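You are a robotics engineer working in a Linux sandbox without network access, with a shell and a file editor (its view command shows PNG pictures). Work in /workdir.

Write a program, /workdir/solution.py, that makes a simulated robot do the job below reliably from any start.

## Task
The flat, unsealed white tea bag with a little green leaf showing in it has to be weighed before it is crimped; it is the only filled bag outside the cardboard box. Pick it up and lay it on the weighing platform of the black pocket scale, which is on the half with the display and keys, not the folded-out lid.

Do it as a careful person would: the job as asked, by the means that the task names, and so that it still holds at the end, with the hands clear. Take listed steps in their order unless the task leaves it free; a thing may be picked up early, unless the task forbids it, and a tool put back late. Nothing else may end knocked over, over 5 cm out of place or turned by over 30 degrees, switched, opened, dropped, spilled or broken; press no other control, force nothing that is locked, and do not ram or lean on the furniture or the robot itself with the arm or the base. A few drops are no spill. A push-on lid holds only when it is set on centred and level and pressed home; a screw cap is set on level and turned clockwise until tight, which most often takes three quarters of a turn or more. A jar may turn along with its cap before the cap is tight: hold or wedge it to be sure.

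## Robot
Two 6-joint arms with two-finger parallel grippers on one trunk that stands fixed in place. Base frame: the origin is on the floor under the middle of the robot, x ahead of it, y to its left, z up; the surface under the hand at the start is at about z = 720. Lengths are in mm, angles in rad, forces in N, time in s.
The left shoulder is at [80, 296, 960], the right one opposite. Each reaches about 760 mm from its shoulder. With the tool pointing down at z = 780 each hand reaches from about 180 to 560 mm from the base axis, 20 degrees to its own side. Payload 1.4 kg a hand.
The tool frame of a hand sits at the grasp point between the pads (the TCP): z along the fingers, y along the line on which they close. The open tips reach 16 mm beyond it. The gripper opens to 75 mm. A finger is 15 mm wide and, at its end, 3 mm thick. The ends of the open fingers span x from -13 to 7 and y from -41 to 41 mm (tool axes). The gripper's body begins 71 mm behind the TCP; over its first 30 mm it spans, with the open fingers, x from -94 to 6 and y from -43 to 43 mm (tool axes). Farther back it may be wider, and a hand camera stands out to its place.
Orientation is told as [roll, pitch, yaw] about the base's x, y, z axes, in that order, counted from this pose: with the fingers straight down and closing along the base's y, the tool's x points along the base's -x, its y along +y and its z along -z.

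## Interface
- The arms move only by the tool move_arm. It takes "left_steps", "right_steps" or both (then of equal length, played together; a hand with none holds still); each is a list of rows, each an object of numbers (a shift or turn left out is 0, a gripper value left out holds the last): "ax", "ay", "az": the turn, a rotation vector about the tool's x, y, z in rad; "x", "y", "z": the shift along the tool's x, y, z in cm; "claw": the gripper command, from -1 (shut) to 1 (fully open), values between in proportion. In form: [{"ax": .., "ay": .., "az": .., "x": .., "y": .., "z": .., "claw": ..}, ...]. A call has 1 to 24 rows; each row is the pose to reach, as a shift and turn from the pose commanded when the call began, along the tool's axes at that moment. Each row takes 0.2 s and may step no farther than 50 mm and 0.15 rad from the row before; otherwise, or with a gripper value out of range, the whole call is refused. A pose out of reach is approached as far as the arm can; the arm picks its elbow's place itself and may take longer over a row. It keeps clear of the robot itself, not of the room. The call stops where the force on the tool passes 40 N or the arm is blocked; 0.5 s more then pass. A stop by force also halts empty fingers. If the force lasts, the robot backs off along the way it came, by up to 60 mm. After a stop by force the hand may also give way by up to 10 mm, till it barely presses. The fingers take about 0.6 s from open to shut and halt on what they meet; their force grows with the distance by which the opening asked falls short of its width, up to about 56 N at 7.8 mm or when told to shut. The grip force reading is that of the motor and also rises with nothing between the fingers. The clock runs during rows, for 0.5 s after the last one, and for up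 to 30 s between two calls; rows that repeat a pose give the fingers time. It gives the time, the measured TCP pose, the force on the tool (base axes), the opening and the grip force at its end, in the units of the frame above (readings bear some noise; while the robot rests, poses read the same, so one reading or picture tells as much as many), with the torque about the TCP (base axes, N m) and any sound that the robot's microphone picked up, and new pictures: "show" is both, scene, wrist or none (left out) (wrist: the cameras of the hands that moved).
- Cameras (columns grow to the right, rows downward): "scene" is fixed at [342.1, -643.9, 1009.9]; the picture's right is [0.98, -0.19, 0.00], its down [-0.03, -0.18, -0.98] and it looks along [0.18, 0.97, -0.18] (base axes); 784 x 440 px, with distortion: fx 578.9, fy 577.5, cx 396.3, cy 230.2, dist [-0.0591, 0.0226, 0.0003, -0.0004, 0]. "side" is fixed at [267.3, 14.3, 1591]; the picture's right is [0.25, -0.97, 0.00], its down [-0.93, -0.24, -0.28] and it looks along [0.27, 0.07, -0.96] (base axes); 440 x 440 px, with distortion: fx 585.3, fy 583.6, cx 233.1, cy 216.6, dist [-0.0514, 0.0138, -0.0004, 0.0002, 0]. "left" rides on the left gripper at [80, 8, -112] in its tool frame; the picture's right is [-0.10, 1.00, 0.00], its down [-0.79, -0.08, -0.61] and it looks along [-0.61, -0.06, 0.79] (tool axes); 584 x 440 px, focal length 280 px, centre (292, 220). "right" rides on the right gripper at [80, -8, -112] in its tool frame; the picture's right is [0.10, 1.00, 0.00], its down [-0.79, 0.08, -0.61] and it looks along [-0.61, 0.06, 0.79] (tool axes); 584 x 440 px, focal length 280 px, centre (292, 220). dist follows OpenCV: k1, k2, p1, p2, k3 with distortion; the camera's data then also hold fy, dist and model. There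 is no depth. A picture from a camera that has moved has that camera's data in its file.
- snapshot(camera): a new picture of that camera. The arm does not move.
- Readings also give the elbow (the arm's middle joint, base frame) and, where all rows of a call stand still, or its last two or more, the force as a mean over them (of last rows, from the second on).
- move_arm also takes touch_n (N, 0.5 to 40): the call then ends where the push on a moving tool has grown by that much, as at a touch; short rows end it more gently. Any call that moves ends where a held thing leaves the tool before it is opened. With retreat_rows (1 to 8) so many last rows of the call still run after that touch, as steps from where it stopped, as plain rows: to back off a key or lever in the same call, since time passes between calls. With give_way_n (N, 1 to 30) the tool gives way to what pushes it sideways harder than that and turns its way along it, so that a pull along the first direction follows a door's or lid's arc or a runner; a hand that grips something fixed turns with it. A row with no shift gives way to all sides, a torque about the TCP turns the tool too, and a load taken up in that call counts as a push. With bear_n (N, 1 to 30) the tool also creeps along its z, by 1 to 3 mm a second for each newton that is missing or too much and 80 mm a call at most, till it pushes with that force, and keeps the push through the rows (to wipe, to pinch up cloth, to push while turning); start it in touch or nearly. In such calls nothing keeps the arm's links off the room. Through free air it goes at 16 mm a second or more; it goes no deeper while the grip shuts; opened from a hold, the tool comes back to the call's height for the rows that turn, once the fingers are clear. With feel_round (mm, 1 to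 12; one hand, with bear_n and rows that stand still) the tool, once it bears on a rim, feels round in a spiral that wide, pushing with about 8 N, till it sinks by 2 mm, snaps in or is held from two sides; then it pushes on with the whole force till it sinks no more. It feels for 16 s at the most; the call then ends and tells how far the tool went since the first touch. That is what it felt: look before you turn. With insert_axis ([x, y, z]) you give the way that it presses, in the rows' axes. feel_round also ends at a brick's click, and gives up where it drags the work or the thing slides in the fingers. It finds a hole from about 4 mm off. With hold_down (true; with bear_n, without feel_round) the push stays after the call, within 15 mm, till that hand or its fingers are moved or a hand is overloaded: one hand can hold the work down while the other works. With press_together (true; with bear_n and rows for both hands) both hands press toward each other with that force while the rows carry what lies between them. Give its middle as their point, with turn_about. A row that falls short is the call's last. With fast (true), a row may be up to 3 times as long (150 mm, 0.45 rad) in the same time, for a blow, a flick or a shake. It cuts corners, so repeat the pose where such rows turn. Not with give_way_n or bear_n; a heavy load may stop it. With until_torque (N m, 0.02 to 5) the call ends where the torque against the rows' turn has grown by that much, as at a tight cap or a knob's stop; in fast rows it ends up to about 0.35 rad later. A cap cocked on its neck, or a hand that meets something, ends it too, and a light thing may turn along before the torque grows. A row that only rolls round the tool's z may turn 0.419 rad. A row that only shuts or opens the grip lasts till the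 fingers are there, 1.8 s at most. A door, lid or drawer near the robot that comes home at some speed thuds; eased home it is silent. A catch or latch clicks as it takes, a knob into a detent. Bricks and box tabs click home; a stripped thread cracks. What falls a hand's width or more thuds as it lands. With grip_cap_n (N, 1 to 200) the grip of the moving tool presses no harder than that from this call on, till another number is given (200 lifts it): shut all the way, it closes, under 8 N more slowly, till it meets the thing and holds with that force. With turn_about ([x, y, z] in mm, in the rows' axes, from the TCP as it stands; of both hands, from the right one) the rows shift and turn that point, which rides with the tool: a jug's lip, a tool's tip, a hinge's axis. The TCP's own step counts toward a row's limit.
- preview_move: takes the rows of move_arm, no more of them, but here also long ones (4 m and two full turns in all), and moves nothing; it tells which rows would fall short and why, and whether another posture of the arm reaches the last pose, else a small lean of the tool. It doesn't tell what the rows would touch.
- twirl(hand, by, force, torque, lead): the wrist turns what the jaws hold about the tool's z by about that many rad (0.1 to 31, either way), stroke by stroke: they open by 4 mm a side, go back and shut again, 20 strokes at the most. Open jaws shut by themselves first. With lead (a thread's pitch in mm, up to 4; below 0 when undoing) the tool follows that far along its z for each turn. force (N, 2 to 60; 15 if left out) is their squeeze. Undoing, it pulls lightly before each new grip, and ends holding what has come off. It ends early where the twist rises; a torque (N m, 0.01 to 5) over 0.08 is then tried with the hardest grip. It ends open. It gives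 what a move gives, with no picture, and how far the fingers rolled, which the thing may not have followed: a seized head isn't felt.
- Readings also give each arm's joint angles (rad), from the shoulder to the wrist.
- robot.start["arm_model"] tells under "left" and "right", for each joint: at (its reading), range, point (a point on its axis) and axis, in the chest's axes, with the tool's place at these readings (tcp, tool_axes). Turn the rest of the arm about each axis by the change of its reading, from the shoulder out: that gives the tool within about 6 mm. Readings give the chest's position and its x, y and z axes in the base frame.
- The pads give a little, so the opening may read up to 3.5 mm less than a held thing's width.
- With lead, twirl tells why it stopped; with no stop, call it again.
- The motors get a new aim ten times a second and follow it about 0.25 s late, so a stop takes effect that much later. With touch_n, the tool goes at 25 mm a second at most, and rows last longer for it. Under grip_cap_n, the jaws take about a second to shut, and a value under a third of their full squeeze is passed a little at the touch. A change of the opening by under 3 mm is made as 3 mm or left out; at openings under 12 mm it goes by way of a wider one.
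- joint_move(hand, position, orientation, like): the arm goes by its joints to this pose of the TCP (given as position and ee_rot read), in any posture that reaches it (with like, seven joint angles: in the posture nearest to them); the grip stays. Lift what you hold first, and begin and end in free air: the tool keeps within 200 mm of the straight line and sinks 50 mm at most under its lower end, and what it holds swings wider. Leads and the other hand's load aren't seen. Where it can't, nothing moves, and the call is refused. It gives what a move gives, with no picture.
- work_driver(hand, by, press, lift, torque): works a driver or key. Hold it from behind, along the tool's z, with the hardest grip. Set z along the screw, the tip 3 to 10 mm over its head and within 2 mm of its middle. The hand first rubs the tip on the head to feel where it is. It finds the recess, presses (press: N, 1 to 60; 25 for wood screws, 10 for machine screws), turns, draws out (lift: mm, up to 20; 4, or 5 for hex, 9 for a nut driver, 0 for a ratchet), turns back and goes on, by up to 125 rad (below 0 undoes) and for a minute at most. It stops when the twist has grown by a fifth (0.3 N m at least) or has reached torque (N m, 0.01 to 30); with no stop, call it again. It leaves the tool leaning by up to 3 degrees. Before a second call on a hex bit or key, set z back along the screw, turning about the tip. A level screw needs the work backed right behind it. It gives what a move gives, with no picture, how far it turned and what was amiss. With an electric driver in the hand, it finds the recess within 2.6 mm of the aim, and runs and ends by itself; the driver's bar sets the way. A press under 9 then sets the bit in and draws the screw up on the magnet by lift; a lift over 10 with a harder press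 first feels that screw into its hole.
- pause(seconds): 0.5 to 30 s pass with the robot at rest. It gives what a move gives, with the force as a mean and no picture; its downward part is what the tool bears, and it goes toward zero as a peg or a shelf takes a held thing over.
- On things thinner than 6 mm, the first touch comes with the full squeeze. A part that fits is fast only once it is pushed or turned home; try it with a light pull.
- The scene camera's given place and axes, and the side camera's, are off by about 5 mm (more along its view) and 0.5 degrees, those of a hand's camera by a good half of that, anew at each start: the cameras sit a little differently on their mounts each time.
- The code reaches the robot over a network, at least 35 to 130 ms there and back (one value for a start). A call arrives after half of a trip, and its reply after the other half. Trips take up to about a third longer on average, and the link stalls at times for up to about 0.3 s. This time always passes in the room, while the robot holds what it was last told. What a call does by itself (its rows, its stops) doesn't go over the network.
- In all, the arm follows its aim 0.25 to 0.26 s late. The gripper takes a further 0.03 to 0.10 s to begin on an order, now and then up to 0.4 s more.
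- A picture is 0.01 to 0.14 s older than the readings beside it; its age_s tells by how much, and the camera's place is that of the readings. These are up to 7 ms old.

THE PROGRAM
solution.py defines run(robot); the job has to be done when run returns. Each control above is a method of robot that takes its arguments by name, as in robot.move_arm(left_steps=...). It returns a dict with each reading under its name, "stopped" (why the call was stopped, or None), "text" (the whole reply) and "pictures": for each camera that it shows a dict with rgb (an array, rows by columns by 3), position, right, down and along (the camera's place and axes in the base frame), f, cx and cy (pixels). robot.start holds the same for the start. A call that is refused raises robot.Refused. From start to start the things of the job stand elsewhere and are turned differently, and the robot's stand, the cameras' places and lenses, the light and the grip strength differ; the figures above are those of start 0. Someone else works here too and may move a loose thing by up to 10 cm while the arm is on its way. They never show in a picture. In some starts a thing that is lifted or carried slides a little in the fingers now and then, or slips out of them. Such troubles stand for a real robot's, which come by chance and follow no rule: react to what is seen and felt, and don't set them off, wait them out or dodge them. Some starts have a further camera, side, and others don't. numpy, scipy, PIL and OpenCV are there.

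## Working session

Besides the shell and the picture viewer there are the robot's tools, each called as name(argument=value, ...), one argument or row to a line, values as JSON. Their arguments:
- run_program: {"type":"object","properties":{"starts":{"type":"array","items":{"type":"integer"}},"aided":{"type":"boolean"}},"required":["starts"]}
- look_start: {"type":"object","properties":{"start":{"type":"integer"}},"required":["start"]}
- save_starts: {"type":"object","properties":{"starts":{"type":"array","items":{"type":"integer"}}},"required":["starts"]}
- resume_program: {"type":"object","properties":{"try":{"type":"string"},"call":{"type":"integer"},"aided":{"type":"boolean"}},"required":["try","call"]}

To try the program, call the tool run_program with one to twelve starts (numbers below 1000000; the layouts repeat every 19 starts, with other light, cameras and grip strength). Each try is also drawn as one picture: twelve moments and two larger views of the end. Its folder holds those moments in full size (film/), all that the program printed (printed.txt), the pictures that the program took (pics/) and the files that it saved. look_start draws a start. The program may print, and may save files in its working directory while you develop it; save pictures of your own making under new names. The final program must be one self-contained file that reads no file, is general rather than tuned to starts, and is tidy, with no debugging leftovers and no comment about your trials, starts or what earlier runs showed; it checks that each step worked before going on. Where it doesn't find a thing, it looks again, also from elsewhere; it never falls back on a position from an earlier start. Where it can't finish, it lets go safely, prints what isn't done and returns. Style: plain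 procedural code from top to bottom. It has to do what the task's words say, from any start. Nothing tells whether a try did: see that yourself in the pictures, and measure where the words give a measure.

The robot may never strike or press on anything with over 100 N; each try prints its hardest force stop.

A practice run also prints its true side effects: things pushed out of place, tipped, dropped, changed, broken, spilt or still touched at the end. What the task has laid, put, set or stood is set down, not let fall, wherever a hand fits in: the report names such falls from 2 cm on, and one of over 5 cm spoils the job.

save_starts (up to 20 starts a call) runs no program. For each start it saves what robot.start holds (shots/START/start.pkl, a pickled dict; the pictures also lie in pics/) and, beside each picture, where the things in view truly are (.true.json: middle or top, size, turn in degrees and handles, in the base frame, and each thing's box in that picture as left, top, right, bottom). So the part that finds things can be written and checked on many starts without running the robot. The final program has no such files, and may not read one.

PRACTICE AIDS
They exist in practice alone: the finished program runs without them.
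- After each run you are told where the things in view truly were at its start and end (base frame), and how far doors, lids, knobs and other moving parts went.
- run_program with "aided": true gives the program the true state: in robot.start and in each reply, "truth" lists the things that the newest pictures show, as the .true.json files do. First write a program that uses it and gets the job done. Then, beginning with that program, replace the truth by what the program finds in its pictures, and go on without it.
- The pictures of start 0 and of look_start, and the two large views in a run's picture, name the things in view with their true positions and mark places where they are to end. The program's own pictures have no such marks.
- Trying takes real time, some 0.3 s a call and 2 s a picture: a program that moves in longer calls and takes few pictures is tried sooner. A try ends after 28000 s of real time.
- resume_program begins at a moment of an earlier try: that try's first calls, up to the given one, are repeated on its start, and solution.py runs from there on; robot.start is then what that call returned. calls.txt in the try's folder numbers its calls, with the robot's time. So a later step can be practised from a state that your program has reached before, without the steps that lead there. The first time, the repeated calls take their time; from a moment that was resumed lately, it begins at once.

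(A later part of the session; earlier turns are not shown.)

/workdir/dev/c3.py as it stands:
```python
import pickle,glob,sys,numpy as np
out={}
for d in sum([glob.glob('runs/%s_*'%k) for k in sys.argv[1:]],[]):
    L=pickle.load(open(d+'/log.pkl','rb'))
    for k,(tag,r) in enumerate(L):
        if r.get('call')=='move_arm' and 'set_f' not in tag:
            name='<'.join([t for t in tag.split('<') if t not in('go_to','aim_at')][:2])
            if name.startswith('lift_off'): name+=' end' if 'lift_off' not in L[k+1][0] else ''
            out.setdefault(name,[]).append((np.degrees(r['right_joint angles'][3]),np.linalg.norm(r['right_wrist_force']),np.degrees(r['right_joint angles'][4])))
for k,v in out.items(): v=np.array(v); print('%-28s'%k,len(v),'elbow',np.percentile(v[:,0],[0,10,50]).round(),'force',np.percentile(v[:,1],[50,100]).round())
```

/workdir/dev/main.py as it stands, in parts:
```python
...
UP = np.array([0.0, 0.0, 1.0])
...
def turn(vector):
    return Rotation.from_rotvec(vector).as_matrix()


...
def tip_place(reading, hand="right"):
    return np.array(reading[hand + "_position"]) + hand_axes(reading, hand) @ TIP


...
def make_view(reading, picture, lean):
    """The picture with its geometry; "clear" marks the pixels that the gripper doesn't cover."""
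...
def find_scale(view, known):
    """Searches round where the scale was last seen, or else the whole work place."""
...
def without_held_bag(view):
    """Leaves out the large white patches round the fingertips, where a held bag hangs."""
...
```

run_program(
  starts=[19,4,18,52],
  aided=true,
)

```text
start 19: the program ran to its end; ended at 93 s after 49 calls; force stops 0; side effects: none; picture: runs/018_start19/film.png
truly, at the start (base frame, mm): unsealed tea bag middle [499.0, 163.0, 725.0], its own corners [[521.0, 203.0, 726.0], [467.0, 196.0, 726.0], [477.0, 126.0, 725.0], [531.0, 134.0, 725.0]], 100% lying open; scale platform top [636.0, -46.0, 740.0], turned 178.0 degrees; dried leaf middle [486.0, 88.0, 724.0], turned 8.0 degrees; dried leaf middle [474.0, 76.0, 724.0], turned 45.0 degrees; crimping iron jaw middle [501.0, 7.0, 735.0], turned to 16.0 degrees (shut 16.0, open 0.0); crimping iron switch middle [538.0, -31.0, 747.0], slid to 7.0 (shut 0.0, open 7.0); mini crimping iron middle [532.0, -12.0, 735.0], turned 93.0 degrees; scale lid middle [577.0, -30.0, 739.0], turned to 179.5 degrees (shut 0.0, open 180.0); leaf sack middle [627.0, -307.0, 908.0], turned -90.0 degrees; scale tare key middle [620.0, -8.0, 737.0], slid to -0.0 (shut 0.0, open 2.0); scale power key middle [621.0, 3.0, 737.0], slid to -0.0 (shut 0.0, open 2.0); plastic plate middle [665.0, 160.0, 734.0], turned -90.0 degrees; pocket scale middle [638.0, -33.0, 732.0], turned 178.0 degrees; dried leaf middle [621.0, 404.0, 724.0], turned -28.0 degrees; dry stalk middle [647.0, -141.0, 724.0], turned -90.0 degrees; plastic spoon middle [669.0, 126.0, 730.0], turned 71.0 degrees
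truly, at the end (base frame, mm): unsealed tea bag middle [633.0, -50.0, 743.0], its own corners [[666.0, -26.0, 743.0], [613.0, -14.0, 741.0], [602.0, -76.0, 743.0], [656.0, -81.0, 743.0]], 93% lying open; scale platform top [636.0, -46.0, 740.0], turned 178.0 degrees; crimping iron jaw middle [501.0, 7.0, 735.0], turned to 16.0 degrees (shut 16.0, open 0.0); crimping iron switch middle [538.0, -31.0, 747.0], slid to 7.0 (shut 0.0, open 7.0); mini crimping iron middle [532.0, -12.0, 735.0], turned 93.0 degrees; dried leaf middle [474.0, 76.0, 724.0], turned 45.0 degrees; scale lid middle [577.0, -30.0, 739.0], turned to 180.0 degrees (shut 0.0, open 180.0); dried leaf middle [486.0, 88.0, 724.0], turned 8.0 degrees; scale tare key middle [620.0, -8.0, 737.0], slid to -0.0 (shut 0.0, open 2.0); scale power key middle [621.0, 3.0, 737.0], slid to -0.0 (shut 0.0, open 2.0); pocket scale middle [638.0, -33.0, 732.0], turned 178.0 degrees; dry stalk middle [647.0, -141.0, 724.0], turned -90.0 degrees; plastic spoon middle [669.0, 126.0, 730.0], turned 71.0 degrees; plastic plate middle [665.0, 160.0, 734.0], turned -90.0 degrees; leaf sack middle [627.0, -307.0, 908.0], turned -90.0 degrees; dried leaf middle [621.0, 404.0, 724.0], turned -28.0 degrees
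truly, parts that move: crimping iron jaw turns from 16 (shut) to 0 (open) degrees: 16 at the start, 16 to 16 on the way, 16 at the end; crimping iron switch slides from 0 (shut) to 7 (open) mm: 7 at the start, 7 to 7 on the way, 7 at the end; scale lid turns from 0 (shut) to 180 (open) degrees: 179.5 at the start, 179.5 to 180 on the way, 180 at the end; scale tare key slides from 0 (shut) to 2 (open) mm: -0 at the start, -0 to -0 on the way, -0 at the end; scale power key slides from 0 (shut) to 2 (open) mm: -0 at the start, -0 to -0 on the way, -0 at the end
The tea bag lies on the weighing platform.

start 4: the program ran to its end; ended at 90 s after 47 calls; force stops 0; side effects: none; picture: runs/018_start4/film.png
truly, at the start (base frame, mm): unsealed tea bag middle [499.0, 113.0, 725.0], its own corners [[521.0, 153.0, 726.0], [467.0, 146.0, 726.0], [477.0, 76.0, 725.0], [531.0, 84.0, 725.0]], 100% lying open; scale platform top [663.0, -106.0, 740.0], turned -151.0 degrees; crimping iron jaw middle [501.0, -43.0, 735.0], turned to 16.0 degrees (shut 16.0, open 0.0); dried leaf middle [474.0, 26.0, 724.0], turned 45.0 degrees; dried leaf middle [486.0, 38.0, 724.0], turned 8.0 degrees; mini crimping iron middle [532.0, -62.0, 735.0], turned 93.0 degrees; scale lid middle [605.0, -123.0, 739.0], turned to 180.0 degrees (shut 0.0, open 180.0); scale power key middle [624.0, -72.0, 737.0], slid to -0.0 (shut 0.0, open 2.0); scale tare key middle [629.0, -81.0, 737.0], slid to -0.0 (shut 0.0, open 2.0); leaf sack middle [627.0, -357.0, 908.0], turned -90.0 degrees; pocket scale middle [658.0, -94.0, 732.0], turned -151.0 degrees; plastic plate middle [665.0, 110.0, 734.0], turned -90.0 degrees; plastic spoon middle [669.0, 76.0, 730.0], turned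 71.0 degrees
truly, at the end (base frame, mm): unsealed tea bag middle [662.0, -113.0, 743.0], its own corners [[678.0, -75.0, 743.0], [626.0, -91.0, 741.0], [647.0, -152.0, 742.0], [697.0, -131.0, 744.0]], 95% lying open; scale platform top [663.0, -106.0, 740.0], turned -151.0 degrees; crimping iron jaw middle [501.0, -43.0, 735.0], turned to 16.0 degrees (shut 16.0, open 0.0); crimping iron switch middle [539.0, -81.0, 747.0], slid to 7.0 (shut 0.0, open 7.0); mini crimping iron middle [532.0, -62.0, 735.0], turned 93.0 degrees; dried leaf middle [474.0, 26.0, 724.0], turned 45.0 degrees; dried leaf middle [486.0, 38.0, 724.0], turned 8.0 degrees; scale lid middle [605.0, -123.0, 739.0], turned to 180.0 degrees (shut 0.0, open 180.0); scale power key middle [624.0, -72.0, 737.0], slid to -0.0 (shut 0.0, open 2.0); scale tare key middle [629.0, -81.0, 737.0], slid to -0.0 (shut 0.0, open 2.0); pocket scale middle [658.0, -94.0, 732.0], turned -151.0 degrees; plastic spoon middle [669.0, 76.0, 730.0], turned 71.0 degrees; plastic plate middle [665.0, 110.0, 734.0], turned -90.0 degrees; dried leaf middle [621.0, 354.0, 724.0], turned -28.0 degrees; leaf sack middle [627.0, -357.0, 908.0], turned -90.0 degrees; dried leaf middle [818.0, -22.0, 724.0], turned -125.0 degrees
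truly, parts that move: crimping iron jaw turns from 16 (shut) to 0 (open) degrees: 16 at the start, 16 to 16 on the way, 16 at the end; scale lid turns from 0 (shut) to 180 (open) degrees: 180 at the start, 180 to 180 on the way, 180 at the end; scale power key slides from 0 (shut) to 2 (open) mm: -0 at the start, -0 to -0 on the way, -0 at the end; scale tare key slides from 0 (shut) to 2 (open) mm: -0 at the start, -0 to -0 on the way, -0 at the end; crimping iron switch slides from 0 (shut) to 7 (open) mm: 7 at the start, 7 to 7 on the way, 7 at the end
The tea bag lies on the weighing platform.

start 18: the program ran to its end; ended at 87 s after 47 calls; force stops 0; side effects: none; picture: runs/018_start18/film.png
truly, at the start (base frame, mm): unsealed tea bag middle [499.0, 113.0, 725.0], its own corners [[521.0, 153.0, 726.0], [467.0, 146.0, 726.0], [477.0, 76.0, 725.0], [531.0, 84.0, 725.0]], 100% lying open; scale platform top [639.0, -88.0, 740.0], turned -50.0 degrees; dried leaf middle [486.0, 38.0, 724.0], turned 8.0 degrees; dried leaf middle [474.0, 26.0, 724.0], turned 45.0 degrees; crimping iron jaw middle [501.0, -43.0, 735.0], turned to 16.0 degrees (shut 16.0, open 0.0); dried leaf middle [552.0, 294.0, 724.0], turned -15.0 degrees; mini crimping iron middle [532.0, -62.0, 735.0], turned 93.0 degrees; dried leaf middle [545.0, 348.0, 724.0], turned 15.0 degrees; plastic plate middle [665.0, 110.0, 734.0], turned -90.0 degrees; plastic spoon middle [669.0, 76.0, 730.0], turned 71.0 degrees; dried leaf middle [621.0, 354.0, 724.0], turned -28.0 degrees; pocket scale middle [627.0, -95.0, 732.0], turned -50.0 degrees; scale power key middle [612.0, -133.0, 737.0], slid to -0.0 (shut 0.0, open 2.0); scale tare key middle [621.0, -126.0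, 737.0], slid to -0.0 (shut 0.0, open 2.0); leaf sack middle [627.0, -357.0, 908.0], turned -90.0 degrees; dried leaf middle [601.0, 428.0, 724.0], turned -55.0 degrees
truly, at the end (base frame, mm): unsealed tea bag middle [640.0, -96.0, 743.0], its own corners [[664.0, -64.0, 741.0], [609.0, -68.0, 741.0], [624.0, -134.0, 743.0], [670.0, -115.0, 753.0]], 89% lying open; scale platform top [639.0, -88.0, 740.0], turned -50.0 degrees; crimping iron jaw middle [501.0, -43.0, 735.0], turned to 16.0 degrees (shut 16.0, open 0.0); dried leaf middle [474.0, 26.0, 724.0], turned 45.0 degrees; crimping iron switch middle [539.0, -81.0, 747.0], slid to 7.0 (shut 0.0, open 7.0); dried leaf middle [486.0, 38.0, 724.0], turned 8.0 degrees; mini crimping iron middle [532.0, -62.0, 735.0], turned 93.0 degrees; scale power key middle [612.0, -133.0, 737.0], slid to -0.0 (shut 0.0, open 2.0); pocket scale middle [627.0, -95.0, 732.0], turned -50.0 degrees; scale tare key middle [621.0, -126.0, 737.0], slid to -0.0 (shut 0.0, open 2.0); scale lid middle [667.0, -142.0, 739.0], turned to 180.0 degrees (shut 0.0, open 180.0); dried leaf middle [545.0, 348.0, 724.0], turned 15.0 degrees; plastic spoon middle [669.0, 76.0, 730.0], turned 71.0 degrees; dried leaf middle [552.0, 294.0, 724.0], turned -15.0 degrees; plastic plate middle [665.0, 110.0, 734.0], turned -90.0 degrees; dry stalk middle [647.0, -191.0, 724.0], turned -90.0 degrees
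truly, parts that move: crimping iron jaw turns from 16 (shut) to 0 (open) degrees: 16 at the start, 16 to 16 on the way, 16 at the end; scale power key slides from 0 (shut) to 2 (open) mm: -0 at the start, -0 to -0 on the way, -0 at the end; scale tare key slides from 0 (shut) to 2 (open) mm: -0 at the start, -0 to -0 on the way, -0 at the end; scale lid turns from 0 (shut) to 180 (open) degrees: 180 at the start, 180 to 180 on the way, 180 at the end; crimping iron switch slides from 0 (shut) to 7 (open) mm: 7 at the start, 7 to 7 on the way, 7 at the end
The tea bag lies on the weighing platform.

start 52: the program ran to its end; ended at 91 s after 46 calls; force stops 0; side effects: none; picture: runs/018_start52/film.png
truly, at the start (base frame, mm): unsealed tea bag middle [499.0, 113.0, 725.0], its own corners [[521.0, 153.0, 726.0], [467.0, 146.0, 726.0], [477.0, 76.0, 725.0], [531.0, 84.0, 725.0]], 100% lying open; scale platform top [657.0, -120.0, 740.0], turned -171.0 degrees; dried leaf middle [486.0, 38.0, 724.0], turned 8.0 degrees; dried leaf middle [474.0, 26.0, 724.0], turned 45.0 degrees; crimping iron jaw middle [501.0, -43.0, 735.0], turned to 16.0 degrees (shut 16.0, open 0.0); mini crimping iron middle [532.0, -62.0, 735.0], turned 93.0 degrees; dried leaf middle [552.0, 294.0, 724.0], turned -15.0 degrees; leaf sack middle [627.0, -357.0, 908.0], turned -90.0 degrees; scale lid middle [597.0, -116.0, 739.0], turned to 180.0 degrees (shut 0.0, open 180.0); scale tare key middle [634.0, -85.0, 737.0], slid to -0.0 (shut 0.0, open 2.0); scale power key middle [633.0, -74.0, 737.0], slid to -0.0 (shut 0.0, open 2.0); dried leaf middle [621.0, 354.0, 724.0], turned -28.0 degrees; plastic plate middle [665.0, 110.0, 734.0], turned -90.0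 degrees; pocket scale middle [657.0, -106.0, 732.0], turned -171.0 degrees; plastic spoon middle [669.0, 76.0, 730.0], turned 71.0 degrees; crimping iron cord middle [552.0, -490.0, 729.0]
truly, at the end (base frame, mm): unsealed tea bag middle [660.0, -129.0, 743.0], its own corners [[689.0, -104.0, 741.0], [635.0, -99.0, 741.0], [634.0, -159.0, 742.0], [688.0, -153.0, 742.0]], 87% lying open; scale platform top [657.0, -120.0, 740.0], turned -171.0 degrees; crimping iron jaw middle [501.0, -43.0, 735.0], turned to 16.0 degrees (shut 16.0, open 0.0); crimping iron switch middle [539.0, -81.0, 747.0], slid to 7.0 (shut 0.0, open 7.0); dried leaf middle [474.0, 26.0, 724.0], turned 45.0 degrees; mini crimping iron middle [532.0, -62.0, 735.0], turned 93.0 degrees; dried leaf middle [486.0, 38.0, 724.0], turned 8.0 degrees; scale lid middle [597.0, -116.0, 739.0], turned to 180.0 degrees (shut 0.0, open 180.0); scale power key middle [633.0, -74.0, 737.0], slid to -0.0 (shut 0.0, open 2.0); scale tare key middle [634.0, -85.0, 737.0], slid to -0.0 (shut 0.0, open 2.0); pocket scale middle [657.0, -106.0, 732.0], turned -171.0 degrees; dried leaf middle [552.0, 294.0, 724.0], turned -15.0 degrees; dry stalk middle [647.0, -191.0, 724.0], turned -90.0 degrees; plastic spoon middle [669.0, 76.0, 730.0], turned 71.0 degrees; plastic plate middle [665.0, 110.0, 734.0], turned -90.0 degrees; dried leaf middle [621.0, 354.0, 724.0], turned -28.0 degrees
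truly, parts that move: crimping iron jaw turns from 16 (shut) to 0 (open) degrees: 16 at the start, 16 to 16 on the way, 16 at the end; scale lid turns from 0 (shut) to 180 (open) degrees: 180 at the start, 180 to 180 on the way, 180 at the end; scale tare key slides from 0 (shut) to 2 (open) mm: -0 at the start, -0 to -0 on the way, -0 at the end; scale power key slides from 0 (shut) to 2 (open) mm: -0 at the start, -0 to -0 on the way, -0 at the end; crimping iron switch slides from 0 (shut) to 7 (open) mm: 7 at the start, 7 to 7 on the way, 7 at the end
The tea bag lies on the weighing platform.
```

```bash
cd /workdir; python dev/c3.py 018 | grep -E "end|press"; cat > dev/p3.py <<'E'
import pickle,glob,sys,numpy as np
sys.path.insert(0,'dev')
from main import *
np.set_printoptions(precision=1,suppress=True,linewidth=200)
E=[]
for d in sorted(sum([glob.glob('runs/%s_*'%k) for k in sys.argv[1:]],[])):
    L=pickle.load(open(d+'/log.pkl','rb'))
    r=[r for t,r in L if 'lies_on' in t and r.get('call')=='snapshot'][-1]
    T={t['name']:t for t in r['truth']}
    if 'scale platform' not in T: continue
    e=np.array(T['unsealed tea bag']['centre'])-T['scale platform']['top']
    k=[i for i,(t,r) in enumerate(L) if 'press<lay' in t][0]; h=L[k][1]; az=h['right_ee_rot'][2]
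    hov=[r for t,r in L[:k] if r.get('call')=='snapshot' and (t.startswith('look<deliver') or t.startswith('look<carry'))][-1]
    v=make_view(hov,hov['pictures']['right'],hov['lean'])
    sc=find_scale(without_held_bag(v),dict(place=tip_place(hov)-48*UP,yaw=np.radians(T['scale platform'].get('yaw',T['scale platform'].get('turn',0))),lean=v['lean']))
    miss=tip_place(h)-sc['place'] if sc else np.zeros(3)*np.nan
    M=turn([0,0,-az]); E.append(np.r_[(M@e)[:2],(M@miss)[:2],np.degrees(az)])
E=np.array(E); print(len(E),'bag error (out, left), tip miss (out, left), az'); print('mean',np.nanmean(E,0),'sd',np.nanstd(E,0),'max',np.hypot(E[:,0],E[:,1]).max()); ok=~np.isnan(E[:,2]); print(ok.sum()); print(np.corrcoef(E[ok].T).round(2)[:2])
E
python - <<'E'
import pickle
L=pickle.load(open('/workdir/runs/018_start4/log.pkl','rb'))
print([t for t in [r for t,r in L if r.get('call')=='snapshot'][-1]['truth'] if 'platform' in t['name']])
E
python dev/p3.py 011 012 016 018
```

```text
press<pick_up                4 elbow [25. 28. 38.] force [ 9. 10.]
lift_off<pick_up end         4 elbow [47. 48. 51.] force [6. 8.]
press<lay_down               4 elbow [32. 32. 36.] force [ 9. 14.]
lift_off<lay_down end        4 elbow [46. 47. 50.] force [8. 9.]
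[{'name': 'scale platform', 'top': [663.0, -106.0, 740.0], 'size': [52.0, 58.0], 'yaw': -151.0}]
26 bag error (out, left), tip miss (out, left), az
mean [-1.9 -2.4  5.   0.8  9.2] sd [ 2.1  4.2  4.5  1.7 11.7] max 11.40175425099138
26
[[ 1.  -0.1 -0.1 -0.1  0.1]
 [-0.1  1.  -0.2  0.3 -0.7]]
```

```bash
cd /workdir; cp dev/main.py solution.py; python - <<'E'
import ast,re
s=open('solution.py').read(); t=ast.parse(s)
names=[n.name for n in t.body if isinstance(n,ast.FunctionDef)]+[x.id for n in t.body if isinstance(n,ast.Assign) for x in ast.walk(n.targets[0]) if isinstance(x,ast.Name)]
print('unused',[n for n in names if len(re.findall(r'\b'+n+r'\b',s))<2], 'longest',max(map(len,s.splitlines())),'lines',len(s.splitlines()))
for f in t.body:
    if isinstance(f,ast.FunctionDef):
        st={n.id for n in ast.walk(f) if isinstance(n,ast.Name) and isinstance(n.ctx,ast.Store)}|{a.arg for a in f.args.args}
        ld={n.id for n in ast.walk(f) if isinstance(n,ast.Name) and isinstance(n.ctx,ast.Load)}
        if st-ld-{'_'}: print(f.name,st-ld)
E
grep -nE "open\(|pickle|truth|print" solution.py
```

```text
unused ['run'] longest 118 lines 719
719:    print("Not done: " + undone + "." if undone else "The tea bag lies on the weighing platform.")
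```

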